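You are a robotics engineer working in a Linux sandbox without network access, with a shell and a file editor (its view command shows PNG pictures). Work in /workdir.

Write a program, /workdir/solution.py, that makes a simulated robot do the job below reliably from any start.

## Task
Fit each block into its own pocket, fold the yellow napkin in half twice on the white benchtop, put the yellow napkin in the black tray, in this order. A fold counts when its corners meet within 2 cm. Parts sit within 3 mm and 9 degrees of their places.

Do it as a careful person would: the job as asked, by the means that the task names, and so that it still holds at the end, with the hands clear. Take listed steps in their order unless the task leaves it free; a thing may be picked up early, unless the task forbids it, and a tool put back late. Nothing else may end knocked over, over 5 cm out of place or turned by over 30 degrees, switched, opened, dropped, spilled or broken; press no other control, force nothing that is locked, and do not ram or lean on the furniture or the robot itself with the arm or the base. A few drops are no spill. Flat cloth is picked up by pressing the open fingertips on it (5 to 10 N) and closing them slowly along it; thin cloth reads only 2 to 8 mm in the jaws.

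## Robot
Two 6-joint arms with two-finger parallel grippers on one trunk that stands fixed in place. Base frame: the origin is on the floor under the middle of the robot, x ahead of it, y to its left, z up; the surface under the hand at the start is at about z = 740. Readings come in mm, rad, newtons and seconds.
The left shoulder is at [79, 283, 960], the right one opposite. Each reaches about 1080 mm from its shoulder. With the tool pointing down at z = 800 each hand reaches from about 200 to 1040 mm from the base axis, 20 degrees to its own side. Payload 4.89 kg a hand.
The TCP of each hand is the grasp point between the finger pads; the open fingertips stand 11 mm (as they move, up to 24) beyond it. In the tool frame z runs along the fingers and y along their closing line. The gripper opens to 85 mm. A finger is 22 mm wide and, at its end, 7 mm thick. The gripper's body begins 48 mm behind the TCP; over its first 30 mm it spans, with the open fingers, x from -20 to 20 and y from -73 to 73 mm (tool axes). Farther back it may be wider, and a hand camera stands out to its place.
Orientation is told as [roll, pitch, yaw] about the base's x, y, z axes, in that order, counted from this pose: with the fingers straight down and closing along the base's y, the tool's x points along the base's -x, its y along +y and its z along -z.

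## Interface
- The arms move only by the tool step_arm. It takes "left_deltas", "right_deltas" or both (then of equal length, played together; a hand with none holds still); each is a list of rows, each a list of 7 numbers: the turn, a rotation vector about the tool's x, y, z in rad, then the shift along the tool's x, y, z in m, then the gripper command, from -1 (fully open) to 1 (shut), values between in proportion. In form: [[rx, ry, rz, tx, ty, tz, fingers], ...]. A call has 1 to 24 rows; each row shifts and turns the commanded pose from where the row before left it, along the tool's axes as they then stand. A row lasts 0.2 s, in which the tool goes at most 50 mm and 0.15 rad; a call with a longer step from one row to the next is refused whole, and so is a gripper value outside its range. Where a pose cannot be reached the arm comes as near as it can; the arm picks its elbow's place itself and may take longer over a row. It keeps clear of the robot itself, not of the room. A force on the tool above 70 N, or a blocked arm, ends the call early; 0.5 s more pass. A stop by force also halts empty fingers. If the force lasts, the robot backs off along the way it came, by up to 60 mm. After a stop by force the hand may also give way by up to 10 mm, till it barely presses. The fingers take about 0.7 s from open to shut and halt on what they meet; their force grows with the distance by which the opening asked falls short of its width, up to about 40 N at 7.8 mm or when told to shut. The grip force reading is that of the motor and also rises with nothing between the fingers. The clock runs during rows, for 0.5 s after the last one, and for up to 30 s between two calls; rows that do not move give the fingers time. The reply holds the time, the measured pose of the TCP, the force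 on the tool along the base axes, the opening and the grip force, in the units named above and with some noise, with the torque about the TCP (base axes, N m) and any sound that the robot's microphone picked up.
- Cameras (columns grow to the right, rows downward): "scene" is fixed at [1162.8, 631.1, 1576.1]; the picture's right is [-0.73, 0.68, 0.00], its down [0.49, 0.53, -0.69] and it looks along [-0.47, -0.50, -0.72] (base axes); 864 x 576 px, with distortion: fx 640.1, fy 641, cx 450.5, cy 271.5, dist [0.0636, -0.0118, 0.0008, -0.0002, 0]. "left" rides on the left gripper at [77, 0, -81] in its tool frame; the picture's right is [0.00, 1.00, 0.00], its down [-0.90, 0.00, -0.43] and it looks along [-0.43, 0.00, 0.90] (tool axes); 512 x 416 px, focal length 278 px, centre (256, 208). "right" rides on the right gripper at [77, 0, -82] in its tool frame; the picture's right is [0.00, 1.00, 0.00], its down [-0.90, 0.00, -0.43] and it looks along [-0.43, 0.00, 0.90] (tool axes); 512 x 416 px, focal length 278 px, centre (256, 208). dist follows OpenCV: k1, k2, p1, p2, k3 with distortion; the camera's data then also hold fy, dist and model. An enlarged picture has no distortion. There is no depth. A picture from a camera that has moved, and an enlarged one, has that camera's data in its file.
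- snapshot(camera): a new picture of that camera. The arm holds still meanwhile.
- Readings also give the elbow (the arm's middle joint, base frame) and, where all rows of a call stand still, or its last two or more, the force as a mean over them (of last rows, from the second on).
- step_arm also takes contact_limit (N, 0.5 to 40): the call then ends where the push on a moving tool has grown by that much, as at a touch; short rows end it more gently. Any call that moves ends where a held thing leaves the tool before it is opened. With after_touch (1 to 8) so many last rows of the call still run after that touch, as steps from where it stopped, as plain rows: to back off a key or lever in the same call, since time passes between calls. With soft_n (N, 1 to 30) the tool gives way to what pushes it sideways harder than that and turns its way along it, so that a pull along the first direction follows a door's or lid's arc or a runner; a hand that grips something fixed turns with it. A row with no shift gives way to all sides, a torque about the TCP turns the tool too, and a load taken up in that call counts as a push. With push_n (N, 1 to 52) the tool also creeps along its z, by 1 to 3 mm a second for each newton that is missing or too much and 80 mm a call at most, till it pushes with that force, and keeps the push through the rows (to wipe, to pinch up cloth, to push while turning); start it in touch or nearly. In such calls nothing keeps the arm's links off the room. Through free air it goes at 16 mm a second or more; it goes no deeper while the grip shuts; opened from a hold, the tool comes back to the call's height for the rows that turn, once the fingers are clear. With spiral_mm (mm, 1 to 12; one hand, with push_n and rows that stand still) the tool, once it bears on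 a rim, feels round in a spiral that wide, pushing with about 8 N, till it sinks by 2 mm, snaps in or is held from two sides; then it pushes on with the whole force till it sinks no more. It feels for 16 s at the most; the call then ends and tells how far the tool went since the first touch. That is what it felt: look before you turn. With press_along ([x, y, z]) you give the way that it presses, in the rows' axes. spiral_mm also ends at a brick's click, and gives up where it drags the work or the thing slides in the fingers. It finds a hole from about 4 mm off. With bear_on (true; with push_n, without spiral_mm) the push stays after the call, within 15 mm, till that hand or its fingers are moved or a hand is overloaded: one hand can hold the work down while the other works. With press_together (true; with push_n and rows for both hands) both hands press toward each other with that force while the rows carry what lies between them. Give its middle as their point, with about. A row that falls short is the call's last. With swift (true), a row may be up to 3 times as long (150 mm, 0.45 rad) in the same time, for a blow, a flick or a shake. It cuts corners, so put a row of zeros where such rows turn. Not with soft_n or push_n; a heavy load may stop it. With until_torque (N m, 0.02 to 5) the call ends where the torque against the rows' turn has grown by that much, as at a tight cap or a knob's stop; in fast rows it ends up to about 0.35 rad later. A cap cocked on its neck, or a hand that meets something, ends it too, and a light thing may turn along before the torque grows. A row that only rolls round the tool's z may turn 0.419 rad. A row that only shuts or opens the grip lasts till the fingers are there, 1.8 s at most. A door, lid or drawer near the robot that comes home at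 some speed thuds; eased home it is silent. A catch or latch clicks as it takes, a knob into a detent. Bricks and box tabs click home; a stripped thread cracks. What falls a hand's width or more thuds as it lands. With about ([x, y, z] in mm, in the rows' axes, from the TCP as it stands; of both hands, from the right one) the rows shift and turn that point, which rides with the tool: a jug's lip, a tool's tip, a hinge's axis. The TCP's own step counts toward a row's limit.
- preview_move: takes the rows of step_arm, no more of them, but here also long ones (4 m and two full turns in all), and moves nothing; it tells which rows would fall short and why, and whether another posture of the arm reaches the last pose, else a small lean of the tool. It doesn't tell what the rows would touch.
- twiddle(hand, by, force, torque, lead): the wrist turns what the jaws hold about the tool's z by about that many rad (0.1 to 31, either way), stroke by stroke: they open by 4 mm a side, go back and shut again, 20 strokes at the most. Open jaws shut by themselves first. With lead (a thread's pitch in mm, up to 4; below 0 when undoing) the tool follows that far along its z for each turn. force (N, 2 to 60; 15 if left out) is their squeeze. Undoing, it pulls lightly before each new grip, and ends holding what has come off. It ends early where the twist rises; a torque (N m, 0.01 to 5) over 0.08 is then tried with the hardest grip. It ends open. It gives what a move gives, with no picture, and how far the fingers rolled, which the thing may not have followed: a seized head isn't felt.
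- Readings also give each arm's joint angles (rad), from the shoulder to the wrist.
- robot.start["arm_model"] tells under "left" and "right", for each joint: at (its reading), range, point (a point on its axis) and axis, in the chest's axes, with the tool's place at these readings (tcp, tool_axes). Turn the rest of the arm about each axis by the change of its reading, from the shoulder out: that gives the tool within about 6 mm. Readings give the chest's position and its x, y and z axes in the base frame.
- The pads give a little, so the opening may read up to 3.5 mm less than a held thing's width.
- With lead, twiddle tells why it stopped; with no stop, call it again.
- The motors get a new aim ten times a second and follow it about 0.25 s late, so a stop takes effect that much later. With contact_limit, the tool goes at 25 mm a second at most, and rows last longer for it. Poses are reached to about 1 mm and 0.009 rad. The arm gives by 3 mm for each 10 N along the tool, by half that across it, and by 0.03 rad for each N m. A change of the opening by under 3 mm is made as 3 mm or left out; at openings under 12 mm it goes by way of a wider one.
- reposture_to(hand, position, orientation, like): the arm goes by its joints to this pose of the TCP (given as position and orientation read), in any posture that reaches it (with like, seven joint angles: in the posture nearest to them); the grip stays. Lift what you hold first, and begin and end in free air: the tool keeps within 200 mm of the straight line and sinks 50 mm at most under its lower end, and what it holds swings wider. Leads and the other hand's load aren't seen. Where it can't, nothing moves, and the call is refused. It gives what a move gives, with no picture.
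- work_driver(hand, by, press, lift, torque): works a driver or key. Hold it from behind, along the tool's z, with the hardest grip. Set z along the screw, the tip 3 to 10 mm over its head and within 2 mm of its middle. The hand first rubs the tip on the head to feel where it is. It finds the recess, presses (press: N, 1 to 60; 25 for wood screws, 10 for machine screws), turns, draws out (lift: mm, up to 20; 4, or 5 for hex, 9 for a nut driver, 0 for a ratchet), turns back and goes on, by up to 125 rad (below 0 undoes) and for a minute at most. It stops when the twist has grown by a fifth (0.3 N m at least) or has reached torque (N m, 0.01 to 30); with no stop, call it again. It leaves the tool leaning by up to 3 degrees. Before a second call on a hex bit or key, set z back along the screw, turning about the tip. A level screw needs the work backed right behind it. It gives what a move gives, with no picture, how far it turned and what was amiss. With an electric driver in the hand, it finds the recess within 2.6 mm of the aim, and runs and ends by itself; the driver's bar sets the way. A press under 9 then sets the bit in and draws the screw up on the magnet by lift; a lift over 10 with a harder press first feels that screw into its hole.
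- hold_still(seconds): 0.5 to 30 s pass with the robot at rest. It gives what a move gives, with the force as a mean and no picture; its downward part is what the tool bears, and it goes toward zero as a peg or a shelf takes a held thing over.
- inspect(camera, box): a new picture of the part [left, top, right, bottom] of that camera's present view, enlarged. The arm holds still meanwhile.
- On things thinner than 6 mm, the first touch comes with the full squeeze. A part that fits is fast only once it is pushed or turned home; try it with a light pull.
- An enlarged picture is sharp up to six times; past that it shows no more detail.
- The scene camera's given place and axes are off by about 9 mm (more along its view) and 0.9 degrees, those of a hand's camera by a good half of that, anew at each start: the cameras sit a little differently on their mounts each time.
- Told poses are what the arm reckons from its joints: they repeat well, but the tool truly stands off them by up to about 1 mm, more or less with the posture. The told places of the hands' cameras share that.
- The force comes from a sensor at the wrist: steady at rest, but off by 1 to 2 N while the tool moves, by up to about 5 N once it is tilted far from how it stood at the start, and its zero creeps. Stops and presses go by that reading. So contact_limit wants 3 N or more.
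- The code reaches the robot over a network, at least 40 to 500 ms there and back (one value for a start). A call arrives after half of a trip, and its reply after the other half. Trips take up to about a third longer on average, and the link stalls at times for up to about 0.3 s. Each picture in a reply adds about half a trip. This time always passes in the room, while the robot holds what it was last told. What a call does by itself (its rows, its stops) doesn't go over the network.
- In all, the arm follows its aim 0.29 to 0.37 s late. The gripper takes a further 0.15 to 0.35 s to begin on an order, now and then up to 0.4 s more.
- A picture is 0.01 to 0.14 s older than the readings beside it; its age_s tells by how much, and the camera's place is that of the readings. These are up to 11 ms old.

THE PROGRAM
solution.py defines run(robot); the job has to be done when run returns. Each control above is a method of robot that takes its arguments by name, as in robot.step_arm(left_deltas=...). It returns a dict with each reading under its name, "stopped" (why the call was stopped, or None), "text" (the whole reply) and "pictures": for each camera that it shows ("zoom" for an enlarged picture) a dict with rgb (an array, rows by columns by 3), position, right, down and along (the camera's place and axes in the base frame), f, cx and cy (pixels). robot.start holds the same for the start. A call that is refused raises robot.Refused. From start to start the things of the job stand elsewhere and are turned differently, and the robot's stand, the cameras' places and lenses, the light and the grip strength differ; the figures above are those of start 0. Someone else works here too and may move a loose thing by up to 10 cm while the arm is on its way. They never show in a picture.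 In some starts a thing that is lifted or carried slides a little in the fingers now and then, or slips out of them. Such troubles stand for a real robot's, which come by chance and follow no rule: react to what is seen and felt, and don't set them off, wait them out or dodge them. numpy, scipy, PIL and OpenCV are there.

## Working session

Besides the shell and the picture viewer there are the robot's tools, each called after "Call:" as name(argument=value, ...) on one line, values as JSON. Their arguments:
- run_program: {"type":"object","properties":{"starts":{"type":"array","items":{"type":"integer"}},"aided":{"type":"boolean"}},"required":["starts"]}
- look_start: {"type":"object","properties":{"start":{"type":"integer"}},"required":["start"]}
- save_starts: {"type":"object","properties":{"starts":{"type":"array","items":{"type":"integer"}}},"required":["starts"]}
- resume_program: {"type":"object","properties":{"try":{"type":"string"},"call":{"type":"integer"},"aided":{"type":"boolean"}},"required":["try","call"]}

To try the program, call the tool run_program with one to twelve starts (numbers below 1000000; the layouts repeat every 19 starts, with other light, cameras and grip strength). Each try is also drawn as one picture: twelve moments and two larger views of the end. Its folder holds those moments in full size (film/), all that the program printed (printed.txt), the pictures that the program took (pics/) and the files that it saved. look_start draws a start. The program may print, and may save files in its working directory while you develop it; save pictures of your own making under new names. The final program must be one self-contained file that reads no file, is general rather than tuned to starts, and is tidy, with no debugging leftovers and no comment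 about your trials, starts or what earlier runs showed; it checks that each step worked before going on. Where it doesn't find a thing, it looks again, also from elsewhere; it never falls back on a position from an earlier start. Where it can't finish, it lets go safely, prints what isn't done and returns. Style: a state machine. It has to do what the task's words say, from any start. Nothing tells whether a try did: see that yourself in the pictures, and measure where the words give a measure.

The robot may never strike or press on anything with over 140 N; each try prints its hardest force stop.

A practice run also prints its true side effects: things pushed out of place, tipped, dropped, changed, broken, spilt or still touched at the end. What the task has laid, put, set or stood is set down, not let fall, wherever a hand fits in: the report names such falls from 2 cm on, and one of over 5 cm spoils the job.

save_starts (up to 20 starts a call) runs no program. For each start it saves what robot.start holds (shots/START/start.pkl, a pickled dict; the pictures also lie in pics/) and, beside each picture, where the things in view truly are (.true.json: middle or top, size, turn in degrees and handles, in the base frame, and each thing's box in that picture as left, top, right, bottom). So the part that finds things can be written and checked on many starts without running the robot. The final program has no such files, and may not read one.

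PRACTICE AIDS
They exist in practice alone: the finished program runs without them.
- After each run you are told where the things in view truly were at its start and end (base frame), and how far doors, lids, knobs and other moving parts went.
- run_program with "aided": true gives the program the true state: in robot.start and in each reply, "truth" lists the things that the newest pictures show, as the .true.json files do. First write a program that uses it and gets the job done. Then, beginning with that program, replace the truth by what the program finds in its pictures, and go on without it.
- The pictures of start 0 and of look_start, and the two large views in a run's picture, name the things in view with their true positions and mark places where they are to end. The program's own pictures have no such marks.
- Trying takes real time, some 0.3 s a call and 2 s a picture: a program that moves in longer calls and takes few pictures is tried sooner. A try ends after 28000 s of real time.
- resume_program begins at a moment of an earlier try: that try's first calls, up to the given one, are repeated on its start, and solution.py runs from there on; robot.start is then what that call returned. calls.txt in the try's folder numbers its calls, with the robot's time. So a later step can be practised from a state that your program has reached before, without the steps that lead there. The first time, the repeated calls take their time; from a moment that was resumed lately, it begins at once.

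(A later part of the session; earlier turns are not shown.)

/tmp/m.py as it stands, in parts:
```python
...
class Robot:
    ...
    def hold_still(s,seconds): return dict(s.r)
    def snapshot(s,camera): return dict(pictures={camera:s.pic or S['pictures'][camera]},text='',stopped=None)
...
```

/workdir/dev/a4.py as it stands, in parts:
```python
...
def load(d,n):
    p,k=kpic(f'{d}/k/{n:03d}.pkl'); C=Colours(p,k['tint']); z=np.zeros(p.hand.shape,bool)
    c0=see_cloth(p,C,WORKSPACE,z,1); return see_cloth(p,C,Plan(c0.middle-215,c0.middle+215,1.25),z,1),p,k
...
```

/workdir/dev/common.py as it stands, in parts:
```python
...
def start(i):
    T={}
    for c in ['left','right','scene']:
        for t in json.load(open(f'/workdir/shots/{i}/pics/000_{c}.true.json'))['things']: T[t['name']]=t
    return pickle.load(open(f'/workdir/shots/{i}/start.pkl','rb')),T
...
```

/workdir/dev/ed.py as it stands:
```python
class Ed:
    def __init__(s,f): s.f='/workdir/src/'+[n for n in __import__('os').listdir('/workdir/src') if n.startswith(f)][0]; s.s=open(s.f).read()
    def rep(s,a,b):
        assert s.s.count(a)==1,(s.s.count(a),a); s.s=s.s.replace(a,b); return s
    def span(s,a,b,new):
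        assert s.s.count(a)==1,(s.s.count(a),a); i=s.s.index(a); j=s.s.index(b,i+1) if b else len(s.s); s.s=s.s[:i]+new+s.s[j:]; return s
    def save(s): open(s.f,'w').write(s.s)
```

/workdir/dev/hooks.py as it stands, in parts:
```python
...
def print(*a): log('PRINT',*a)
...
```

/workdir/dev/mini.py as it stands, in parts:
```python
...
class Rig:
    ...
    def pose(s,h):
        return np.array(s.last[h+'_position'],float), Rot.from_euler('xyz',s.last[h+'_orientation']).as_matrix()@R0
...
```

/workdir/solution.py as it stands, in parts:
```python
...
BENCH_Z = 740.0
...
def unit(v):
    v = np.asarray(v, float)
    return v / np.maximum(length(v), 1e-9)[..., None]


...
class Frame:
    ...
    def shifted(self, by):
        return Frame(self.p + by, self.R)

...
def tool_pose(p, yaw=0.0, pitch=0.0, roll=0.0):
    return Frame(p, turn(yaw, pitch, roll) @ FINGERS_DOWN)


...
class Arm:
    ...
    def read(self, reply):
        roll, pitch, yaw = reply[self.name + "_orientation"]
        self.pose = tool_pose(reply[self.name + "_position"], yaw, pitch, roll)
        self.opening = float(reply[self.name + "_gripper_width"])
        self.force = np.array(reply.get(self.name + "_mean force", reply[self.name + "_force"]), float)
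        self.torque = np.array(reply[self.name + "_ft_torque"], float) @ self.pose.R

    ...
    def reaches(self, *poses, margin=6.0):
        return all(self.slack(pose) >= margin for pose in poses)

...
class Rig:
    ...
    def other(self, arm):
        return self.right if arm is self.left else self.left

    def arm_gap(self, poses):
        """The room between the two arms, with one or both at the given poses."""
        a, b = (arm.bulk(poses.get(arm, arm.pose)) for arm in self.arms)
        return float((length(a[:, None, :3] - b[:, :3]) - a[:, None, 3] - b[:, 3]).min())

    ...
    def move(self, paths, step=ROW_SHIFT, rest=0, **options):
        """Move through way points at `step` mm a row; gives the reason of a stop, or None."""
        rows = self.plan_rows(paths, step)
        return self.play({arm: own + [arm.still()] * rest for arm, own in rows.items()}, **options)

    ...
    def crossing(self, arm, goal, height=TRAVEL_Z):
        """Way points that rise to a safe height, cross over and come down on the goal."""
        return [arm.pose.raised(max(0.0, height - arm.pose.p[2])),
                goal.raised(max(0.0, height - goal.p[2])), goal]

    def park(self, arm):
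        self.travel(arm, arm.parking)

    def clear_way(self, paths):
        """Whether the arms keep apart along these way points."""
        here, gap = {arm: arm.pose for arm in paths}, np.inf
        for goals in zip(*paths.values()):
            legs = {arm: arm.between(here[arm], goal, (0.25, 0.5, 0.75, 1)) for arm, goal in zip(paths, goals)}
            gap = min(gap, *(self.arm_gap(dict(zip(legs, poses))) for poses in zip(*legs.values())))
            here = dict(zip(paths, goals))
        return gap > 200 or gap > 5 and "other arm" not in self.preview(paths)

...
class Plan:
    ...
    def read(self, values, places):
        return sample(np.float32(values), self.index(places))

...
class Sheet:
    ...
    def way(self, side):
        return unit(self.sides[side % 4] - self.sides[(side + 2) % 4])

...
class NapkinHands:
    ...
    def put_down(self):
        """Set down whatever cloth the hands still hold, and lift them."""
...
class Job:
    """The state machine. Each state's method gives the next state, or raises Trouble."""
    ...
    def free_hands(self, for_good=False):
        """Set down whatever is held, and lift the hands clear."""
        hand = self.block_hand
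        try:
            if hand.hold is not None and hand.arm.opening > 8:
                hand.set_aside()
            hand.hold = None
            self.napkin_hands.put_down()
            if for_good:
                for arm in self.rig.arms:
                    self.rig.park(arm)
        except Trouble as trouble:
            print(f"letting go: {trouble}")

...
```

Call:
run_program(starts=[171,172,173,174,175,176,177,178,179,180,181,182])

```text
start 171: the program ran to its end; ended at 3916 s after 1517 calls; force stops 1, the hardest at 70 N; side effects: none; picture: runs/098_start171/film.png
truly, at the start (base frame, mm): block board middle [870.0, 206.0, 750.0], turned -166.0 degrees; square block middle [629.0, 130.0, 761.0], turned -89.0 degrees; round block middle [719.0, 278.0, 761.0], turned -158.0 degrees; hexagonal block middle [887.0, 413.0, 761.0], turned 33.0 degrees; triangular block middle [674.0, 456.0, 761.0], turned -155.0 degrees; oblong block middle [701.0, 374.0, 761.0], turned 34.0 degrees; half-round block middle [745.0, 428.0, 761.0], turned -150.0 degrees; pentagonal block middle [680.0, 546.0, 761.0], turned 10.0 degrees; oval block middle [622.0, 239.0, 761.0], turned -18.0 degrees; trapezoid block middle [799.0, 361.0, 761.0], turned -156.0 degrees; yellow napkin middle [798.0, -49.0, 760.0], its own corners [[791.0, 41.0, 741.0], [737.0, -65.0, 741.0], [842.0, -188.0, 741.0], [879.0, 5.0, 741.0]], 28% lying open; white benchtop top [925.0, 0.0, 740.0], turned -90.0 degrees; kit tray top [770.0, -335.0, 744.0], turned -90.0 degrees; black tray middle [770.0, -335.0, 755.0], turned -90.0 degrees
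truly, at the end (base frame, mm): block board middle [870.0, 206.0, 750.0], turned -166.0 degrees; square block middle [937.0, 166.0, 768.0], turned -76.0 degrees; round block middle [883.0, 152.0, 768.0], turned -164.0 degrees; hexagonal block middle [829.0, 138.0, 768.0], turned 14.0 degrees; triangular block middle [926.0, 215.0, 768.0], turned -166.0 degrees; oblong block middle [870.0, 206.0, 768.0], turned 13.0 degrees; half-round block middle [816.0, 193.0, 768.0], turned -166.0 degrees; pentagonal block middle [912.0, 276.0, 768.0], turned -22.0 degrees; oval block middle [857.0, 261.0, 768.0], turned 14.0 degrees; trapezoid block middle [802.0, 248.0, 768.0], turned -166.0 degrees; yellow napkin middle [815.0, -119.0, 748.0], its own corners [[637.0, -48.0, 741.0], [908.0, 84.0, 741.0], [763.0, -174.0, 741.0], [782.0, -300.0, 761.0]], 60% lying open; white benchtop top [925.0, 0.0, 740.0], turned -90.0 degrees; kit tray top [773.0, -373.0, 744.0], turned -90.0 degrees
SPREAD: the left hand ended 177 mm short (stopped in row 5 (left hand): the held thing left the tool; the commanded pose is now the measured one)
SPREAD: the left hand ended 140 mm short (stopped in row 7 (left hand): the held thing left the tool; the commanded pose is now the measured one)
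SPREAD: the left hand ended 178 mm short (stopped in row 5 (right hand): the held thing left the tool; the commanded pose is now the measured one)
Gave up at LOOK_AT_NAPKIN: the napkin is not in the tray, folded twice.

start 172: the program ran to its end; ended at 3725 s after 1616 calls; force stops 0; side effects: none; picture: runs/098_start172/film.png
truly, at the start (base frame, mm): block board middle [864.0, 245.0, 750.0], turned 150.0 degrees; square block middle [513.0, 512.0, 761.0], turned -123.0 degrees; round block middle [768.0, 477.0, 761.0], turned 74.0 degrees; hexagonal block middle [724.0, 398.0, 761.0], turned -35.0 degrees; triangular block middle [542.0, 155.0, 761.0], turned -19.0 degrees; oblong block middle [615.0, 276.0, 761.0], turned -135.0 degrees; half-round block middle [545.0, 348.0, 761.0], turned 119.0 degrees; pentagonal block middle [482.0, -8.0, 761.0], turned 23.0 degrees; oval block middle [661.0, 328.0, 761.0], turned -12.0 degrees; trapezoid block middle [610.0, 212.0, 761.0], turned 25.0 degrees; yellow napkin middle [746.0, -53.0, 762.0], its own corners [[690.0, 20.0, 741.0], [682.0, -73.0, 741.0], [812.0, -150.0, 744.0], [762.0, 49.0, 743.0]], 26% lying open; kit tray top [620.0, -385.0, 744.0], turned -90.0 degrees; black tray middle [620.0, -385.0, 755.0], turned -90.0 degrees
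truly, at the end (base frame, mm): block board middle [864.0, 245.0, 750.0], turned 150.0 degrees; square block middle [884.0, 169.0, 768.0], turned -120.0 degrees; round block middle [836.0, 197.0, 768.0], turned 72.0 degrees; hexagonal block middle [788.0, 226.0, 768.0], turned -30.0 degrees; triangular block middle [910.0, 222.0, 768.0], turned 30.0 degrees; oblong block middle [864.0, 246.0, 768.0], turned 150.0 degrees; half-round block middle [816.0, 273.0, 768.0], turned 150.0 degrees; pentagonal block middle [941.0, 268.0, 768.0], turned 6.0 degrees; oval block middle [893.0, 294.0, 768.0], turned -30.0 degrees; trapezoid block middle [845.0, 322.0, 768.0], turned 150.0 degrees; yellow napkin middle [621.0, -24.0, 742.0], its own corners [[785.0, -186.0, 743.0], [793.0, 131.0, 741.0], [465.0, 144.0, 745.0], [458.0, -187.0, 741.0]], 93% lying open; white benchtop top [775.0, -50.0, 740.0], turned -90.0 degrees; kit tray top [620.0, -385.0, 744.0], turned -90.0 degrees; black tray middle [620.0, -385.0, 755.0], turned -90.0 degrees
SPREAD: the left hand ended 137 mm short (stopped in row 12 (right hand): the held thing left the tool; the commanded pose is now the measured one)
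Gave up at FOLD_ONCE: the napkin is not in the tray, folded twice.

start 173: the program ran to its end; ended at 1037 s after 485 calls; force stops 0; side effects: none; picture: runs/098_start173/film.png
truly, at the start (base frame, mm): block board middle [846.0, 208.0, 750.0], turned -165.0 degrees; square block middle [832.0, 399.0, 761.0], turned -2.0 degrees; round block middle [560.0, 447.0, 761.0], turned -152.0 degrees; hexagonal block middle [549.0, 139.0, 761.0], turned 85.0 degrees; triangular block middle [677.0, 345.0, 761.0], turned 4.0 degrees; oblong block middle [626.0, 516.0, 761.0], turned -125.0 degrees; half-round block middle [588.0, 379.0, 761.0], turned -125.0 degrees; pentagonal block middle [608.0, 211.0, 761.0], turned 103.0 degrees; oval block middle [513.0, 362.0, 761.0], turned 78.0 degrees; trapezoid block middle [698.0, 189.0, 761.0], turned -170.0 degrees; yellow napkin middle [688.0, -66.0, 768.0], its own corners [[660.0, 22.0, 741.0], [641.0, -83.0, 741.0], [758.0, -187.0, 741.0], [752.0, 15.0, 741.0]], 28% lying open; white benchtop top [825.0, 0.0, 740.0], turned -90.0 degrees; kit tray top [670.0, -335.0, 744.0], turned -90.0 degrees; black tray middle [670.0, -335.0, 755.0], turned -90.0 degrees
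truly, at the end (base frame, mm): block board middle [861.0, 217.0, 750.0], turned -159.0 degrees; square block middle [933.0, 184.0, 768.0], turned 21.0 degrees; round block middle [881.0, 164.0, 768.0], turned -146.0 degrees; hexagonal block middle [829.0, 145.0, 768.0], turned 81.0 degrees; triangular block middle [917.0, 241.0, 768.0], turned -39.0 degrees; oblong block middle [862.0, 216.0, 768.0], turned -159.0 degrees; half-round block middle [810.0, 196.0, 768.0], turned -159.0 degrees; pentagonal block middle [893.0, 288.0, 768.0], turned 129.0 degrees; oval block middle [842.0, 269.0, 768.0], turned -159.0 degrees; trapezoid block middle [789.0, 249.0, 768.0], turned -159.0 degrees; yellow napkin middle [667.0, -331.0, 752.0], its own corners [[597.0, -249.0, 745.0], [587.0, -252.0, 745.0], [588.0, -256.0, 746.0], [608.0, -250.0, 745.0]], 24% lying open; white benchtop top [825.0, 0.0, 740.0], turned -90.0 degrees; kit tray top [672.0, -331.0, 744.0], turned -90.0 degrees
Done.

start 174: the program ran to its end; ended at 919 s after 431 calls; force stops 0; side effects: none; picture: runs/098_start174/film.png
truly, at the start (base frame, mm): block board middle [728.0, 160.0, 750.0], turned 175.0 degrees; square block middle [740.0, 415.0, 761.0], turned 175.0 degrees; round block middle [557.0, 255.0, 761.0], turned 80.0 degrees; hexagonal block middle [770.0, -46.0, 761.0], turned -119.0 degrees; triangular block middle [692.0, 20.0, 761.0], turned 94.0 degrees; oblong block middle [703.0, 314.0, 761.0], turned 21.0 degrees; half-round block middle [518.0, 179.0, 761.0], turned 49.0 degrees; pentagonal block middle [827.0, 317.0, 761.0], turned -179.0 degrees; oval block middle [568.0, -62.0, 761.0], turned 104.0 degrees; trapezoid block middle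 [765.0, 296.0, 761.0], turned 71.0 degrees; yellow napkin middle [768.0, -153.0, 761.0], its own corners [[741.0, -73.0, 741.0], [708.0, -156.0, 741.0], [823.0, -318.0, 741.0], [816.0, -55.0, 741.0]], 32% lying open; white benchtop top [825.0, -150.0, 740.0], turned -90.0 degrees; kit tray top [670.0, -485.0, 744.0], turned -90.0 degrees; black tray middle [670.0, -485.0, 755.0], turned -90.0 degrees
truly, at the end (base frame, mm): block board middle [728.0, 160.0, 750.0], turned 175.0 degrees; square block middle [779.0, 100.0, 768.0], turned 175.0 degrees; round block middle [723.0, 104.0, 768.0], turned 86.0 degrees; hexagonal block middle [667.0, 108.0, 768.0], turned -124.0 degrees; triangular block middle [780.0, 158.0, 768.0], turned 55.0 degrees; oblong block middle [728.0, 160.0, 768.0], turned -5.0 degrees; half-round block middle [672.0, 164.0, 768.0], turned 175.0 degrees; pentagonal block middle [788.0, 209.0, 768.0], turned 175.0 degrees; oval block middle [734.0, 215.0, 768.0], turned 175.0 degrees; trapezoid block middle [677.0, 220.0, 768.0], turned 175.0 degrees; yellow napkin middle [664.0, -479.0, 752.0], its own corners [[577.0, -419.0, 745.0], [582.0, -413.0, 745.0], [582.0, -404.0, 746.0], [576.0, -415.0, 748.0]], 25% lying open; white benchtop top [825.0, -150.0, 740.0], turned -90.0 degrees; kit tray top [670.0, -485.0, 744.0], turned -90.0 degrees; black tray middle [670.0, -485.0, 755.0], turned -90.0 degrees
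Done.

start 175: the program ran to its end; ended at 3623 s after 1601 calls; force stops 0; side effects: none; picture: runs/098_start175/film.png
truly, at the start (base frame, mm): block board middle [885.0, 152.0, 750.0], turned -3.0 degrees; square block middle [447.0, 497.0, 761.0], turned -104.0 degrees; round block middle [523.0, 419.0, 761.0], turned 0.0 degrees; hexagonal block middle [591.0, 267.0, 761.0], turned -29.0 degrees; triangular block middle [584.0, 531.0, 761.0], turned -5.0 degrees; oblong block middle [477.0, 290.0, 761.0], turned 12.0 degrees; half-round block middle [711.0, 532.0, 761.0], turned 24.0 degrees; pentagonal block middle [600.0, 349.0, 761.0], turned 58.0 degrees; oval block middle [708.0, 187.0, 761.0], turned 150.0 degrees; trapezoid block middle [558.0, 119.0, 761.0], turned 28.0 degrees; yellow napkin middle [646.0, -67.0, 763.0], its own corners [[631.0, 17.0, 741.0], [584.0, -82.0, 741.0], [711.0, -192.0, 741.0], [712.0, -4.0, 741.0]], 30% lying open; white benchtop top [775.0, 0.0, 740.0], turned -90.0 degrees; kit tray top [620.0, -335.0, 744.0], turned -90.0 degrees; black tray middle [620.0, -335.0, 755.0], turned -90.0 degrees
truly, at the end (base frame, mm): block board middle [882.0, 155.0, 750.0], turned -3.0 degrees; square block middle [829.0, 214.0, 768.0], turned -93.0 degrees; round block middle [884.0, 211.0, 768.0], turned 1.0 degrees; hexagonal block middle [941.0, 207.0, 768.0], turned -3.0 degrees; triangular block middle [827.0, 163.0, 768.0], turned -3.0 degrees; oblong block middle [882.0, 154.0, 768.0], turned -3.0 degrees; half-round block middle [938.0, 152.0, 768.0], turned -3.0 degrees; pentagonal block middle [821.0, 103.0, 768.0], turned 70.0 degrees; oval block middle [879.0, 99.0, 768.0], turned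 177.0 degrees; trapezoid block middle [936.0, 95.0, 768.0], turned -3.0 degrees; yellow napkin middle [606.0, -331.0, 751.0], its own corners [[521.0, -261.0, 750.0], [549.0, -273.0, 744.0], [534.0, -256.0, 745.0], [524.0, -251.0, 745.0]], 25% lying open; white benchtop top [775.0, 0.0, 740.0], turned -90.0 degrees; kit tray top [620.0, -335.0, 744.0], turned -90.0 degrees; black tray middle [620.0, -335.0, 755.0], turned -90.0 degrees
STOW: the right jaws read 14.4 mm, which is not a good pinch of cloth
Done.

start 176: the program ran to its end; ended at 3650 s after 1563 calls; force stops 18, the hardest at 70 N; side effects: none; picture: runs/098_start176/film.png
truly, at the start (base frame, mm): block board middle [712.0, 170.0, 750.0], turned 179.0 degrees; square block middle [273.0, 109.0, 761.0], turned 13.0 degrees; round block middle [459.0, 83.0, 761.0], turned 120.0 degrees; hexagonal block middle [398.0, 334.0, 761.0], turned 124.0 degrees; triangular block middle [338.0, 54.0, 761.0], turned -58.0 degrees; oblong block middle [328.0, -7.0, 761.0], turned -22.0 degrees; half-round block middle [262.0, 196.0, 761.0], turned 167.0 degrees; pentagonal block middle [383.0, 488.0, 761.0], turned -90.0 degrees; oval block middle [334.0, 259.0, 761.0], turned 21.0 degrees; trapezoid block middle [329.0, 120.0, 761.0], turned 78.0 degrees; yellow napkin middle [517.0, -167.0, 762.0], its own corners [[509.0, -72.0, 741.0], [464.0, -155.0, 741.0], [586.0, -299.0, 741.0], [590.0, -95.0, 742.0]], 28% lying open; white benchtop top [575.0, -100.0, 740.0], turned -90.0 degrees; kit tray top [420.0, -435.0, 744.0], turned -90.0 degrees; black tray middle [420.0, -435.0, 755.0], turned -90.0 degrees
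truly, at the end (base frame, mm): block board middle [710.0, 173.0, 750.0], turned 179.0 degrees; square block middle [765.0, 115.0, 768.0], turned 0.0 degrees; round block middle [709.0, 117.0, 768.0], turned 109.0 degrees; hexagonal block middle [652.0, 119.0, 768.0], turned 119.0 degrees; triangular block middle [771.0, 173.0, 768.0], turned -61.0 degrees; oblong block middle [710.0, 173.0, 768.0], turned -2.0 degrees; half-round block middle [654.0, 174.0, 768.0], turned 178.0 degrees; yellow napkin middle [424.0, 4.0, 741.0], its own corners [[591.0, -157.0, 742.0], [271.0, -151.0, 760.0], [256.0, 139.0, 741.0], [575.0, 171.0, 741.0]], 93% lying open; white benchtop top [575.0, -100.0, 740.0], turned -90.0 degrees; kit tray top [420.0, -435.0, 744.0], turned -90.0 degrees; black tray middle [420.0, -435.0, 755.0], turned -90.0 degrees
Gave up at FOLD_ONCE: the napkin is not in the tray, folded twice.

start 177: the program ran to its end; ended at 3683 s after 1605 calls; force stops 1, the hardest at 70 N; side effects: none; picture: runs/098_start177/film.png
truly, at the start (base frame, mm): block board middle [874.0, 238.0, 750.0], turned 153.0 degrees; square block middle [681.0, 95.0, 761.0], turned 101.0 degrees; round block middle [576.0, 314.0, 761.0], turned 54.0 degrees; hexagonal block middle [744.0, 427.0, 761.0], turned -94.0 degrees; triangular block middle [811.0, 394.0, 761.0], turned -6.0 degrees; oblong block middle [616.0, 377.0, 761.0], turned 123.0 degrees; half-round block middle [722.0, 285.0, 761.0], turned -67.0 degrees; pentagonal block middle [639.0, 222.0, 761.0], turned -4.0 degrees; oval block middle [712.0, 522.0, 761.0], turned 63.0 degrees; trapezoid block middle [808.0, 469.0, 761.0], turned 45.0 degrees; yellow napkin middle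 [824.0, -35.0, 763.0], its own corners [[783.0, 43.0, 741.0], [757.0, -54.0, 740.0], [914.0, -124.0, 741.0], [880.0, 50.0, 741.0]], 25% lying open; white benchtop top [875.0, 0.0, 740.0], turned -90.0 degrees; kit tray top [720.0, -335.0, 744.0], turned -90.0 degrees
truly, at the end (base frame, mm): block board middle [874.0, 238.0, 750.0], turned 153.0 degrees; square block middle [899.0, 163.0, 768.0], turned 63.0 degrees; round block middle [849.0, 189.0, 768.0], turned 55.0 degrees; hexagonal block middle [799.0, 213.0, 768.0], turned -87.0 degrees; triangular block middle [921.0, 217.0, 768.0], turned 33.0 degrees; oblong block middle [875.0, 238.0, 768.0], turned 153.0 degrees; half-round block middle [823.0, 263.0, 768.0], turned 154.0 degrees; pentagonal block middle [949.0, 265.0, 768.0], turned 9.0 degrees; oval block middle [899.0, 288.0, 768.0], turned 153.0 degrees; trapezoid block middle [850.0, 314.0, 768.0], turned 153.0 degrees; yellow napkin middle [714.0, -337.0, 750.0], its own corners [[634.0, -261.0, 745.0], [642.0, -262.0, 753.0], [640.0, -254.0, 755.0], [635.0, -263.0, 750.0]], 24% lying open; white benchtop top [875.0, 0.0, 740.0], turned -90.0 degrees; kit tray top [722.0, -335.0, 744.0], turned -90.0 degrees
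SPREAD: the left hand ended 192 mm short (stopped in row 4 (right hand): the held thing left the tool; the commanded pose is now the measured one)
Done.

start 178: the program ran to its end; ended at 3138 s after 1409 calls; force stops 0; side effects: none; picture: runs/098_start178/film.png
truly, at the start (base frame, mm): block board middle [807.0, 142.0, 750.0], turned 11.0 degrees; square block middle [705.0, 505.0, 761.0], turned -92.0 degrees; round block middle [740.0, 284.0, 761.0], turned -125.0 degrees; hexagonal block middle [590.0, 395.0, 761.0], turned -86.0 degrees; triangular block middle [658.0, 424.0, 761.0], turned -137.0 degrees; oblong block middle [661.0, 339.0, 761.0], turned 58.0 degrees; half-round block middle [672.0, 145.0, 761.0], turned -122.0 degrees; pentagonal block middle [579.0, 226.0, 761.0], turned 58.0 degrees; oval block middle [641.0, 510.0, 761.0], turned -21.0 degrees; trapezoid block middle [862.0, 371.0, 761.0], turned 106.0 degrees; yellow napkin middle [761.0, -118.0, 763.0], its own corners [[722.0, -28.0, 741.0], [724.0, -135.0, 740.0], [879.0, -197.0, 741.0], [762.0, -29.0, 741.0]], 27% lying open; white benchtop top [825.0, -50.0, 740.0], turned -90.0 degrees; kit tray top [670.0, -385.0, 744.0], turned -90.0 degrees; black tray middle [670.0, -385.0, 755.0], turned -90.0 degrees
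truly, at the end (base frame, mm): block board middle [805.0, 146.0, 750.0], turned 10.0 degrees; square block middle [740.0, 192.0, 768.0], turned -80.0 degrees; round block middle [796.0, 202.0, 768.0], turned -124.0 degrees; hexagonal block middle [850.0, 212.0, 768.0], turned -109.0 degrees; triangular block middle [756.0, 134.0, 768.0], turned -110.0 degrees; oblong block middle [806.0, 146.0, 768.0], turned 10.0 degrees; half-round block middle [861.0, 157.0, 768.0], turned 10.0 degrees; pentagonal block middle [759.0, 82.0, 768.0], turned 83.0 degrees; oval block middle [815.0, 92.0, 768.0], turned 12.0 degrees; trapezoid block middle [871.0, 101.0, 768.0], turned 10.0 degrees; yellow napkin middle [663.0, -382.0, 751.0], its own corners [[584.0, -300.0, 745.0], [593.0, -306.0, 749.0], [594.0, -297.0, 750.0], [588.0, -302.0, 749.0]], 24% lying open; white benchtop top [825.0, -50.0, 740.0], turned -90.0 degrees; kit tray top [675.0, -383.0, 744.0], turned -90.0 degrees
Done.

start 179: the program ran to its end; ended at 3017 s after 1663 calls; force stops 5, the hardest at 70 N; side effects: none; picture: runs/098_start179/film.png
truly, at the start (base frame, mm): block board middle [607.0, 134.0, 750.0], turned -93.0 degrees; square block middle [393.0, 207.0, 761.0], turned -105.0 degrees; round block middle [374.0, 33.0, 761.0], turned 29.0 degrees; hexagonal block middle [463.0, 261.0, 761.0], turned 90.0 degrees; triangular block middle [398.0, 97.0, 761.0], turned -51.0 degrees; oblong block middle [467.0, 102.0, 761.0], turned 22.0 degrees; half-round block middle [504.0, -14.0, 761.0], turned -50.0 degrees; pentagonal block middle [306.0, 191.0, 761.0], turned -150.0 degrees; oval block middle [499.0, 345.0, 761.0], turned 52.0 degrees; trapezoid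 block middle [554.0, 403.0, 761.0], turned 91.0 degrees; yellow napkin middle [544.0, -230.0, 761.0], its own corners [[520.0, -142.0, 740.0], [470.0, -244.0, 741.0], [606.0, -360.0, 741.0], [575.0, -145.0, 741.0]], 28% lying open; white benchtop top [625.0, -150.0, 740.0], turned -90.0 degrees; kit tray top [470.0, -485.0, 744.0], turned -90.0 degrees; black tray middle [470.0, -485.0, 755.0], turned -90.0 degrees
truly, at the end (base frame, mm): block board middle [608.0, 138.0, 750.0], turned -93.0 degrees; square block middle [666.0, 192.0, 768.0], turned -93.0 degrees; round block middle [664.0, 136.0, 768.0], turned 19.0 degrees; hexagonal block middle [661.0, 79.0, 768.0], turned 88.0 degrees; triangular block middle [616.0, 194.0, 768.0], turned -93.0 degrees; oblong block middle [608.0, 139.0, 768.0], turned 87.0 degrees; half-round block middle [606.0, 82.0, 768.0], turned -92.0 degrees; pentagonal block middle [555.0, 195.0, 768.0], turned -165.0 degrees; oval block middle [551.0, 141.0, 768.0], turned 87.0 degrees; trapezoid block middle [549.0, 86.0, 768.0], turned -93.0 degrees; yellow napkin middle [457.0, -160.0, 741.0], its own corners [[286.0, 7.0, 742.0], [619.0, 8.0, 742.0], [626.0, -326.0, 743.0], [294.0, -329.0, 741.0]], 100% lying open; white benchtop top [625.0, -150.0, 740.0], turned -90.0 degrees; kit tray top [470.0, -485.0, 744.0], turned -90.0 degrees; black tray middle [470.0, -485.0, 755.0], turned -90.0 degrees
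465 mm short (out of reach)
LOOK_AT_NAPKIN: the right hand ended 465 mm short (out of reach)
LOOK_AT_NAPKIN: the right hand ended 465 mm short (out of reach)
LOOK_AT_NAPKIN: the right hand ended 465 mm short (out of reach)
LOOK_AT_NAPKIN: the right hand ended 465 mm short (out of reach)
LOOK_AT_NAPKIN: the right hand ended 465 mm short (out of reach)
LOOK_AT_NAPKIN: the right hand ended 465 mm short (out of reach)
LOOK_AT_NAPKIN: the right hand ended 465 mm short (out of reach)
LOOK_AT_NAPKIN: the right hand ended 465 mm short (out of reach)
LOOK_AT_NAPKIN: the right hand ended 465 mm short (out of reach)
LOOK_AT_NAPKIN: the right hand ended 465 mm short (out of reach)
LOOK_AT_NAPKIN: the right hand ended 465 mm short (out of reach)
LOOK_AT_NAPKIN: the right hand ended 465 mm short (out of reach)
LOOK_AT_NAPKIN: the right hand ended 465 mm short (out of reach)
LOOK_AT_NAPKIN: the right hand ended 465 mm short (out of reach)
LOOK_AT_NAPKIN: the right hand ended 465 mm short (out of reach)
LOOK_AT_NAPKIN: the right hand ended 465 mm short (out of reach)
LOOK_AT_NAPKIN: the right hand ended 465 mm short (out of reach)
LOOK_AT_NAPKIN: the right hand ended 465 mm short (out of reach)
LOOK_AT_NAPKIN: the right hand ended 465 mm short (out of reach)
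LOOK_AT_NAPKIN: the right hand ended 465 mm short (out of reach)
LOOK_AT_NAPKIN: the right hand ended 465 mm short (out of reach)
LOOK_AT_NAPKIN: the right hand ended 465 mm short (out of reach)
LOOK_AT_NAPKIN: the right hand ended 465 mm short (out of reach)
LOOK_AT_NAPKIN: the right hand ended 465 mm short (out of reach)
LOOK_AT_NAPKIN: the right hand ended 465 mm short (out of reach)
LOOK_AT_NAPKIN: the right hand ended 465 mm short (out of reach)
LOOK_AT_NAPKIN: the right hand ended 465 mm short (out of reach)
LOOK_AT_NAPKIN: the right hand ended 465 mm short (out of reach)
LOOK_AT_NAPKIN: the right hand ended 465 mm short (out of reach)
LOOK_AT_NAPKIN: the right hand ended 465 mm short (out of reach)
LOOK_AT_NAPKIN: the right hand ended 465 mm short (out of reach)
LOOK_AT_NAPKIN: the right hand ended 465 mm short (out of reach)
LOOK_AT_NAPKIN: the right hand ended 465 mm short (out of reach)
LOOK_AT_NAPKIN: the right hand ended 465 mm short (out of reach)
LOOK_AT_NAPKIN: the right hand ended 465 mm short (out of reach)
LOOK_AT_NAPKIN: the right hand ended 465 mm short (out of reach)
letting go: the left hand ended 717 mm short (out of reach)
Gave up at LOOK_AT_NAPKIN: the napkin is not in the tray, folded twice.

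start 180: the program ran to its end; ended at 3771 s after 1734 calls; force stops 3, the hardest at 70 N; side effects: none; picture: runs/098_start180/film.png
truly, at the start (base frame, mm): block board middle [846.0, 226.0, 750.0], turned -21.0 degrees; square block middle [539.0, 433.0, 761.0], turned -114.0 degrees; round block middle [610.0, 184.0, 761.0], turned 160.0 degrees; hexagonal block middle [622.0, 402.0, 761.0], turned -14.0 degrees; triangular block middle [693.0, 355.0, 761.0], turned 116.0 degrees; oblong block middle [694.0, 273.0, 761.0], turned -49.0 degrees; half-round block middle [514.0, 123.0, 761.0], turned 32.0 degrees; pentagonal block middle [681.0, 520.0, 761.0], turned 101.0 degrees; oval block middle [549.0, 299.0, 761.0], turned 32.0 degrees; trapezoid block middle [518.0, 526.0, 761.0], turned 99.0 degrees; yellow napkin middle [705.0, -23.0, 762.0], its own corners [[711.0, 70.0, 741.0], [635.0, -1.0, 741.0], [736.0, -167.0, 741.0], [796.0, 21.0, 741.0]], 34% lying open; white benchtop top [775.0, 0.0, 740.0], turned -90.0 degrees; kit tray top [620.0, -335.0, 744.0], turned -90.0 degrees; black tray middle [620.0, -335.0, 755.0], turned -90.0 degrees
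truly, at the end (base frame, mm): block board middle [846.0, 226.0, 750.0], turned -21.0 degrees; square block middle [813.0, 297.0, 768.0], turned -111.0 degrees; round block middle [866.0, 278.0, 768.0], turned 150.0 degrees; hexagonal block middle [918.0, 258.0, 768.0], turned -21.0 degrees; triangular block middle [789.0, 244.0, 768.0], turned 99.0 degrees; oblong block middle [847.0, 226.0, 768.0], turned -20.0 degrees; half-round block middle [899.0, 207.0, 768.0], turned -20.0 degrees; pentagonal block middle [773.0, 192.0, 768.0], turned 124.0 degrees; oval block middle [826.0, 174.0, 768.0], turned -21.0 degrees; trapezoid block middle [880.0, 153.0, 768.0], turned -21.0 degrees; yellow napkin middle [619.0, -26.0, 742.0], its own corners [[461.0, 138.0, 757.0], [455.0, -182.0, 741.0], [789.0, -191.0, 741.0], [789.0, 127.0, 741.0]], 91% lying open; white benchtop top [775.0, 0.0, 740.0], turned -90.0 degrees; kit tray top [621.0, -336.0, 744.0], turned -90.0 degrees; black tray middle [621.0, -336.0, 755.0], turned -90.0 degrees
Gave up at FOLD_ONCE: the napkin is not in the tray, folded twice.

start 181: the program ran to its end; ended at 893 s after 415 calls; force stops 0; side effects: none; picture: runs/098_start181/film.png
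truly, at the start (base frame, mm): block board middle [824.0, 242.0, 750.0], turned -87.0 degrees; square block middle [664.0, 375.0, 761.0], turned 156.0 degrees; round block middle [492.0, 573.0, 761.0], turned 29.0 degrees; hexagonal block middle [487.0, 333.0, 761.0], turned -152.0 degrees; triangular block middle [780.0, 567.0, 761.0], turned 123.0 degrees; oblong block middle [718.0, 408.0, 761.0], turned 75.0 degrees; half-round block middle [718.0, 486.0, 761.0], turned 162.0 degrees; pentagonal block middle [532.0, 443.0, 761.0], turned -132.0 degrees; oval block middle [697.0, 247.0, 761.0], turned -2.0 degrees; trapezoid block middle [593.0, 290.0, 761.0], turned -54.0 degrees; yellow napkin middle [607.0, 38.0, 762.0], its own corners [[601.0, 125.0, 741.0], [536.0, 51.0, 741.0], [648.0, -113.0, 741.0], [683.0, 112.0, 741.0]], 29% lying open; white benchtop top [775.0, 50.0, 740.0], turned -90.0 degrees; kit tray top [620.0, -285.0, 744.0], turned -90.0 degrees; black tray middle [620.0, -285.0, 755.0], turned -90.0 degrees
truly, at the end (base frame, mm): block board middle [824.0, 242.0, 750.0], turned -87.0 degrees; square block middle [877.0, 301.0, 768.0], turned -177.0 degrees; round block middle [880.0, 245.0, 768.0], turned 31.0 degrees; hexagonal block middle [883.0, 189.0, 768.0], turned -147.0 degrees; triangular block middle [819.0, 293.0, 768.0], turned 153.0 degrees; oblong block middle [823.0, 242.0, 768.0], turned 93.0 degrees; half-round block middle [827.0, 186.0, 768.0], turned -87.0 degrees; pentagonal block middle [765.0, 294.0, 768.0], turned -159.0 degrees; oval block middle [768.0, 239.0, 768.0], turned -87.0 degrees; trapezoid block middle [770.0, 182.0, 768.0], turned -87.0 degrees; yellow napkin middle [611.0, -281.0, 750.0],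 its own corners [[536.0, -198.0, 746.0], [536.0, -200.0, 747.0], [531.0, -207.0, 747.0], [537.0, -203.0, 745.0]], 25% lying open; white benchtop top [775.0, 50.0, 740.0], turned -90.0 degrees; kit tray top [621.0, -283.0, 744.0], turned -90.0 degrees
Done.

start 182: the program ran to its end; ended at 2747 s after 1275 calls; force stops 2, the hardest at 70 N; side effects: none; picture: runs/098_start182/film.png
truly, at the start (base frame, mm): block board middle [1011.0, 255.0, 750.0], turned -12.0 degrees; square block middle [775.0, 447.0, 761.0], turned -3.0 degrees; round block middle [647.0, 406.0, 761.0], turned 53.0 degrees; hexagonal block middle [851.0, 119.0, 761.0], turned 133.0 degrees; triangular block middle [704.0, 307.0, 761.0], turned 25.0 degrees; oblong block middle [728.0, 103.0, 761.0], turned 106.0 degrees; half-round block middle [887.0, 493.0, 761.0], turned -172.0 degrees; pentagonal block middle [953.0, 530.0, 761.0], turned 119.0 degrees; oval block middle [736.0, 213.0, 761.0], turned -4.0 degrees; trapezoid block middle [720.0, 558.0, 761.0], turned 100.0 degrees; yellow napkin middle [821.0, -66.0, 760.0], its own corners [[768.0, 3.0, 741.0], [772.0, -103.0, 741.0], [882.0, -180.0, 741.0], [850.0, 36.0, 741.0]], 26% lying open; white benchtop top [925.0, 0.0, 740.0], turned -90.0 degrees; kit tray top [770.0, -335.0, 744.0], turned -90.0 degrees; black tray middle [770.0, -335.0, 755.0], turned -90.0 degrees
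truly, at the end (base frame, mm): block board middle [1009.0, 261.0, 750.0], turned -12.0 degrees; square block middle [966.0, 327.0, 768.0], turned -11.0 degrees; round block middle [1021.0, 316.0, 768.0], turned 55.0 degrees; hexagonal block middle [1075.0, 304.0, 768.0], turned 49.0 degrees; triangular block middle [956.0, 278.0, 768.0], turned -11.0 degrees; oblong block middle [1009.0, 261.0, 768.0], turned 168.0 degrees; half-round block middle [1065.0, 250.0, 768.0], turned -12.0 degrees; pentagonal block middle [941.0, 216.0, 768.0], turned 132.0 degrees; oval block middle [998.0, 206.0, 768.0], turned -10.0 degrees; trapezoid block middle [1054.0, 194.0, 768.0], turned -12.0 degrees; yellow napkin middle [759.0, -333.0, 746.0], its own corners [[682.0, -259.0, 746.0], [681.0, -256.0, 745.0], [676.0, -261.0, 759.0], [677.0, -255.0, 757.0]], 26% lying open; white benchtop top [925.0, 0.0, 740.0], turned -90.0 degrees; kit tray top [770.0, -335.0, 744.0], turned -90.0 degrees
SPREAD: the left hand ended 93 mm short (stopped in row 22 (left hand): the held thing left the tool; the commanded pose is now the measured one)
Done.
```

```bash
cd /workdir; for d in $(ls -d runs/*_start1[78][0-9] | tail -12); do echo "== $d $(wc -l < $d/calls.txt)"; cut -c1-150 $d/printed.txt | tail -14; done
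```

```text
== runs/098_start171 1517
SPREAD: the left hand ended 177 mm short (stopped in row 5 (left hand): the held thing left the tool; the commanded pose is now the measured one)
SPREAD: the left hand ended 140 mm short (stopped in row 7 (left hand): the held thing left the tool; the commanded pose is now the measured one)
SPREAD: the left hand ended 178 mm short (stopped in row 5 (right hand): the held thing left the tool; the commanded pose is now the measured one)
Gave up at LOOK_AT_NAPKIN: the napkin is not in the tray, folded twice.
== runs/098_start172 1616
SPREAD: the left hand ended 137 mm short (stopped in row 12 (right hand): the held thing left the tool; the commanded pose is now the measured one)
Gave up at FOLD_ONCE: the napkin is not in the tray, folded twice.
== runs/098_start173 485
Done.
== runs/098_start174 431
Done.
== runs/098_start175 1601
STOW: the right jaws read 14.4 mm, which is not a good pinch of cloth
Done.
== runs/098_start176 1563
Gave up at FOLD_ONCE: the napkin is not in the tray, folded twice.
== runs/098_start177 1605
SPREAD: the left hand ended 192 mm short (stopped in row 4 (right hand): the held thing left the tool; the commanded pose is now the measured one)
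Done.
== runs/098_start178 1409
Done.
== runs/098_start179 1663
LOOK_AT_NAPKIN: the right hand ended 465 mm short (out of reach)
LOOK_AT_NAPKIN: the right hand ended 465 mm short (out of reach)
LOOK_AT_NAPKIN: the right hand ended 465 mm short (out of reach)
LOOK_AT_NAPKIN: the right hand ended 465 mm short (out of reach)
LOOK_AT_NAPKIN: the right hand ended 465 mm short (out of reach)
LOOK_AT_NAPKIN: the right hand ended 465 mm short (out of reach)
LOOK_AT_NAPKIN: the right hand ended 465 mm short (out of reach)
LOOK_AT_NAPKIN: the right hand ended 465 mm short (out of reach)
LOOK_AT_NAPKIN: the right hand ended 465 mm short (out of reach)
LOOK_AT_NAPKIN: the right hand ended 465 mm short (out of reach)
LOOK_AT_NAPKIN: the right hand ended 465 mm short (out of reach)
LOOK_AT_NAPKIN: the right hand ended 465 mm short (out of reach)
letting go: the left hand ended 717 mm short (out of reach)
Gave up at LOOK_AT_NAPKIN: the napkin is not in the tray, folded twice.
== runs/098_start180 1734
Gave up at FOLD_ONCE: the napkin is not in the tray, folded twice.
== runs/098_start181 415
Done.
== runs/098_start182 1275
SPREAD: the left hand ended 93 mm short (stopped in row 22 (left hand): the held thing left the tool; the commanded pose is now the measured one)
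Done.
```

```bash
cd /workdir && python3 - <<'E'
import numpy as np
C={173:[[597,-249,745],[587,-252,745],[588,-256,746],[608,-250,745]],174:[[577,-419,745],[582,-413,745],[582,-404,746],[576,-415,748]],175:[[521,-261,750],[549,-273,744],[534,-256,745],[524,-251,745]],177:[[634,-261,745],[642,-262,753],[640,-254,755],[635,-263,750]],178:[[584,-300,745],[593,-306,749],[594,-297,750],[588,-302,749]],181:[[536,-198,746],[536,-200,747],[531,-207,747],[537,-203,745]],182:[[682,-259,746],[681,-256,745],[676,-261,759],[677,-255,757]]}
for k,v in C.items():
    v=np.array(v,float); print(k,round(np.linalg.norm(v[:,None]-v,axis=2).max(),1))
E
ls runs/098_start179 runs/098_start179/pics | head -14; uniq -c runs/098_start179/printed.txt | cut -c1-170 | head; for s in 171 172 176 179 180; do echo $s $(stat -c %y runs/098_start$s/printed.txt | cut -c12-19) $(ls -l --time-style=+%T runs/098_start$s/pics | tail -1 | awk '{print $6,$7}'); done; sed -n '1225,1275p' runs/098_start179/calls.txt | cut -c1-110 | tail -30; sed -n 464,485p src/p1_core.py
python3 - <<'E'
import cv2,glob,numpy as np
ims=[]
for s in (173,174,175,177,178,181,182,171,172,176,179,180):
    f=sorted(glob.glob(f'/workdir/runs/098_start{s}/film/*'))[-1]; im=cv2.resize(cv2.imread(f),(480,320),interpolation=cv2.INTER_AREA)
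    cv2.putText(im,str(s),(6,24),0,.8,(0,0,255),2); ims.append(im)
cv2.imwrite('/workdir/v/a.png',np.vstack([np.hstack(ims[i:i+4]) for i in range(0,12,4)]))
E
```

```text
173 21.1
174 15.8
175 33.3
177 13.6
178 11.6
181 10.3
182 15.7
runs/098_start179:
calls.txt
film
film.png
pics
printed.txt
solution.py

runs/098_start179/pics:
000_left.json
000_left.png
000_right.json
000_right.png
000_scene.json
      1 FOLD_TWICE: the right hand cannot get under the folded napkin's edge
      1 IRON: the left hand ended 329 mm short (out of reach)
    368 LOOK_AT_NAPKIN: the right hand ended 465 mm short (out of reach)
      1 letting go: the left hand ended 717 mm short (out of reach)
      1 Gave up at LOOK_AT_NAPKIN: the napkin is not in the tray, folded twice.
171 11:35:21 00:00:00 979_zoom.png
172 11:35:59 00:00:00 987_zoom.png
176 11:36:04 00:00:00 988_zoom.png
179 11:02:14 00:00:00 982_zoom.png
180 11:38:06 00:00:00 990_zoom.png
1246 2457.1 s step_arm
1247 2458.5 s step_arm
1248 2459.8 s step_arm
1249 2461.1 s step_arm
1250 2462.4 s step_arm
1251 2463.9 s step_arm
1252 2465.2 s step_arm
1253 2466.6 s step_arm
1254 2467.9 s step_arm
1255 2469.3 s step_arm
1256 2470.6 s step_arm
1257 2472.0 s step_arm
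1258 2473.3 s step_arm
1259 2474.7 s step_arm
1260 2476.2 s step_arm
1261 2477.6 s step_arm
1262 2478.9 s step_arm
1263 2480.3 s step_arm
1264 2481.7 s step_arm
1265 2483.0 s step_arm
1266 2484.4 s step_arm
1267 2485.8 s step_arm
1268 2487.1 s step_arm
1269 2488.4 s step_arm
1270 2489.8 s step_arm
1271 2491.1 s step_arm
1272 2492.5 s step_arm
1273 2493.8 s step_arm
1274 2495.2 s step_arm
1275 2496.5 s step_arm
    def travel(self, arm, goal, height=TRAVEL_Z):
        """Take one hand to a pose over everything on the bench; the other one makes way if it has to."""
        path = self.crossing(arm, goal, height)
        if not self.clear_way({arm: path}):
            other = self.other(arm)
            aside = self.crossing(other, other.swung_out(other.pose), BENCH_Z + 100)
            self.move({other: aside + [other.parking]})
        self.go({arm: path}, rest=1)

    def travel_both(self, goals):
        """Take both hands to their poses: together, or else each from its own side, one after the other."""
        direct = {arm: self.crossing(arm, goal) for arm, goal in goals.items()}
        beside = {arm: self.crossing(arm, arm.swung_out(goal)) for arm, goal in goals.items()}
        in_turn = [{arm: beside[arm] + [goal if arm is first else beside[arm][-1], goal] for arm, goal in goals.items()}
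                   for first in self.arms]
        self.go(next((paths for paths in [direct] + in_turn if self.clear_way(paths)), direct))

    def set_fingers(self, openings, rest=1):
        for arm, opening in openings.items():
            arm.order = opening
        self.play({arm: [arm.still()] * (1 + rest) for arm in openings})
```

View /workdir/v/a.png

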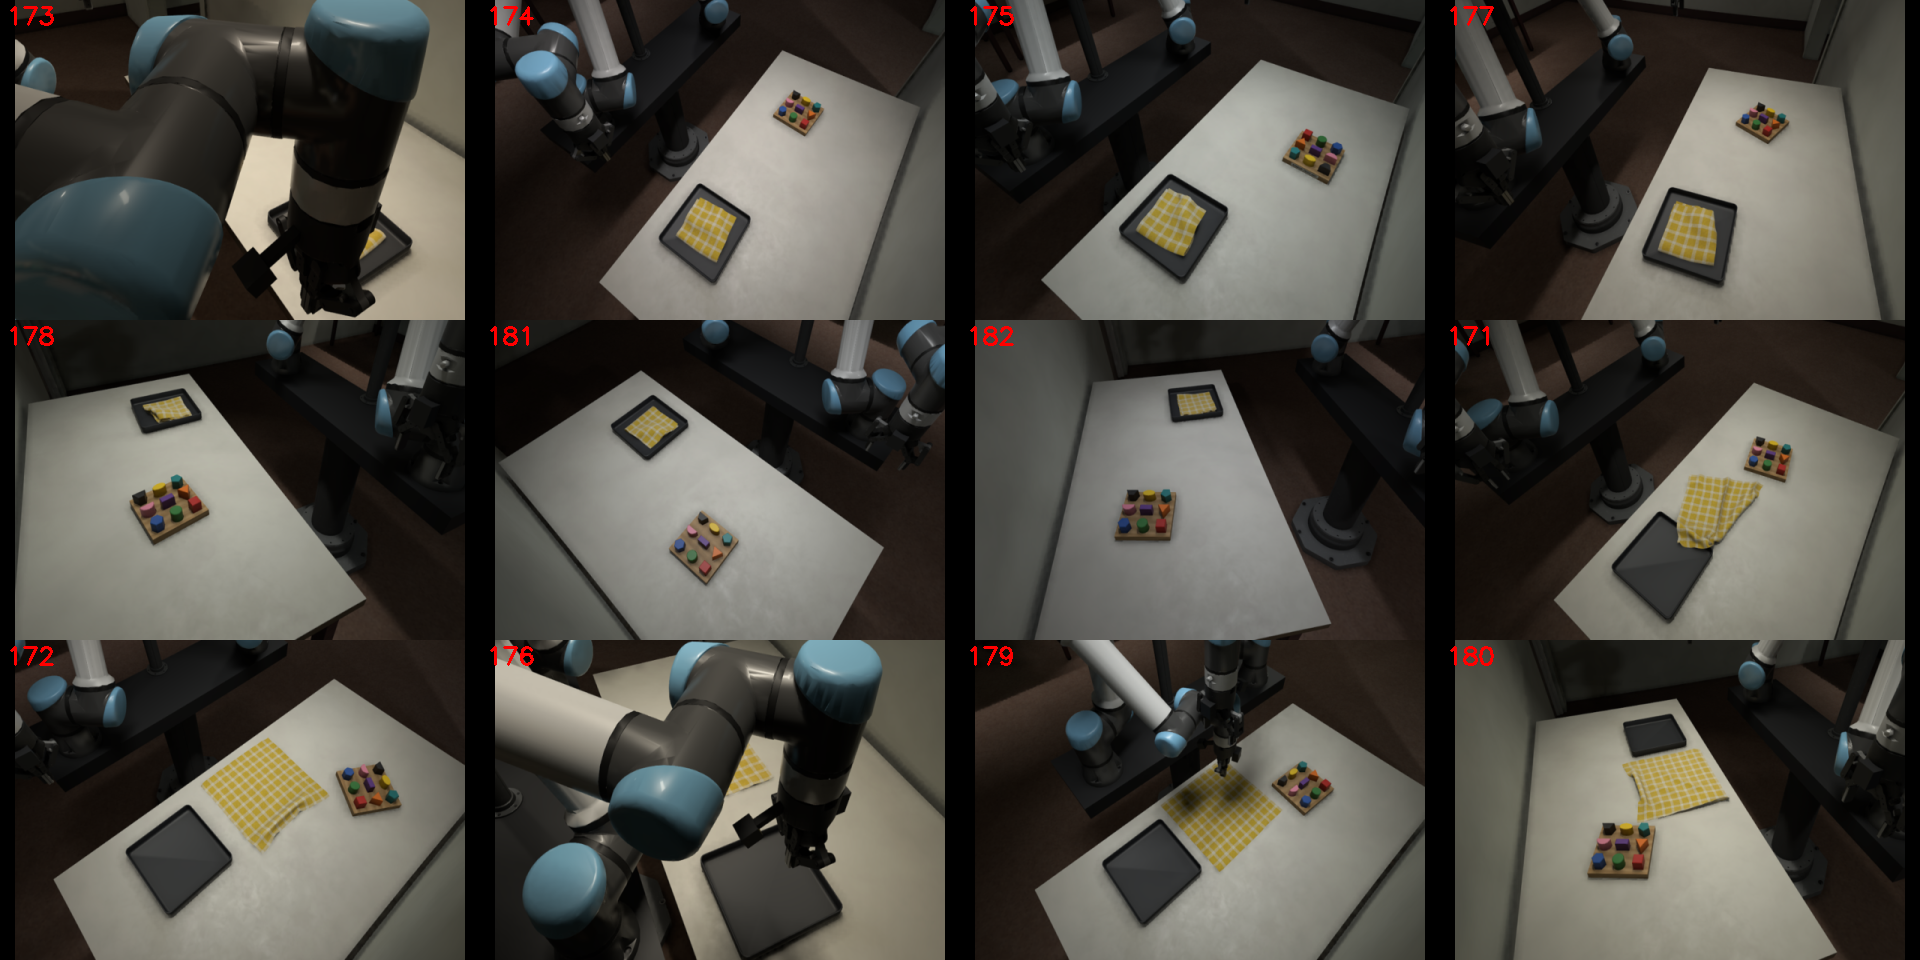

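```bash
cd /workdir && cat > /tmp/e4.py <<'E'
exec(open('dev/ed.py').read())
e=Ed('p1')
e.rep('''    def clear_way(self, paths):''','''    def part_arms(self):
        """Step the hands apart, level or upward, if the arms stand so close that they may bar each other's way."""
        for _, arm in product(range(6), self.arms):
            room = self.arm_gap({})
            rises = (0, 1) if arm.pose.p[2] > BENCH_Z + 100 else (1,)
            ways = [np.array(way, float) for way in product((-1, 0, 1), (-1, 0, 1), rises) if any(way)]
            steps = [pose for pose in (arm.pose.shifted(40 * unit(way)) for way in ways) if arm.reaches(pose)]
            best = max(steps, key=lambda pose: self.arm_gap({arm: pose}), default=arm.pose)
            if room < 100 and self.arm_gap({arm: best}) > room:
                self.move({arm: [best]})

    def clear_way(self, paths):''')
e.save()
e=Ed('p9')
e.rep('''            self.napkin_hands.put_down()
''','''            self.napkin_hands.put_down()
            self.rig.part_arms()
''')
e.rep('''lift the hands clear."""''','''lift the hands clear of the work and of each other."""''')
e.save()
E
python3 /tmp/e4.py && cat src/p*.py > /tmp/final.py && cat /tmp/final.py > solution.py && cat >> solution.py <<'E'

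def run(robot):
    pics = {c: robot.snapshot(camera=c)["pictures"][c] for c in ("left", "right", "scene")}
    class P:
        Refused = robot.Refused
        def __getattr__(s, n): return getattr(robot, n)
    p = P(); r = dict(robot.hold_still(seconds=0.5)); r["pictures"] = pics
    import json
    r["arm_model"] = robot.start.get("arm_model") or MODEL; r["chest position"] = [0.1, 0.0, 959.9]; p.start = r
    job = Job(p); rig = job.rig; L, R = rig.arms
    for rp, lp, yaw in (((420, -20, 900), (420, -300, 950), 0.8), ((330, 0, 900), (600, -300, 950), -0.8)):
        rig.park(L); rig.park(R)
        rig.move({R: rig.crossing(R, tool_pose(np.array(rp, float), yaw, 0, 0))})
        rig.move({L: rig.crossing(L, tool_pose(np.array(lp, float), -yaw, 0, 0))})
        print("jam", L.pose.p.round(), R.pose.p.round(), "gap %.0f" % rig.arm_gap({}))
        job.free_hands()
        print("parted", L.pose.p.round(), R.pose.p.round(), "gap %.0f" % rig.arm_gap({}))
        try:
            rig.park(R); rig.park(L); print("parked")
        except Trouble as t:
            print("STUCK", t)
E
python3 - <<'E' >> solution.py
import pickle
print('MODEL =',repr(pickle.load(open('/workdir/shots/10/start.pkl','rb'))['arm_model']))
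E
python3 -m py_compile solution.py; grep -n "^def tool_pose" -A3 solution.py; cp solution.py /tmp/jam.py
```

```text
110:def tool_pose(p, yaw=0.0, pitch=0.0, roll=0.0):
111-    return Frame(p, turn(yaw, pitch, roll) @ FINGERS_DOWN)
112-
113-
```

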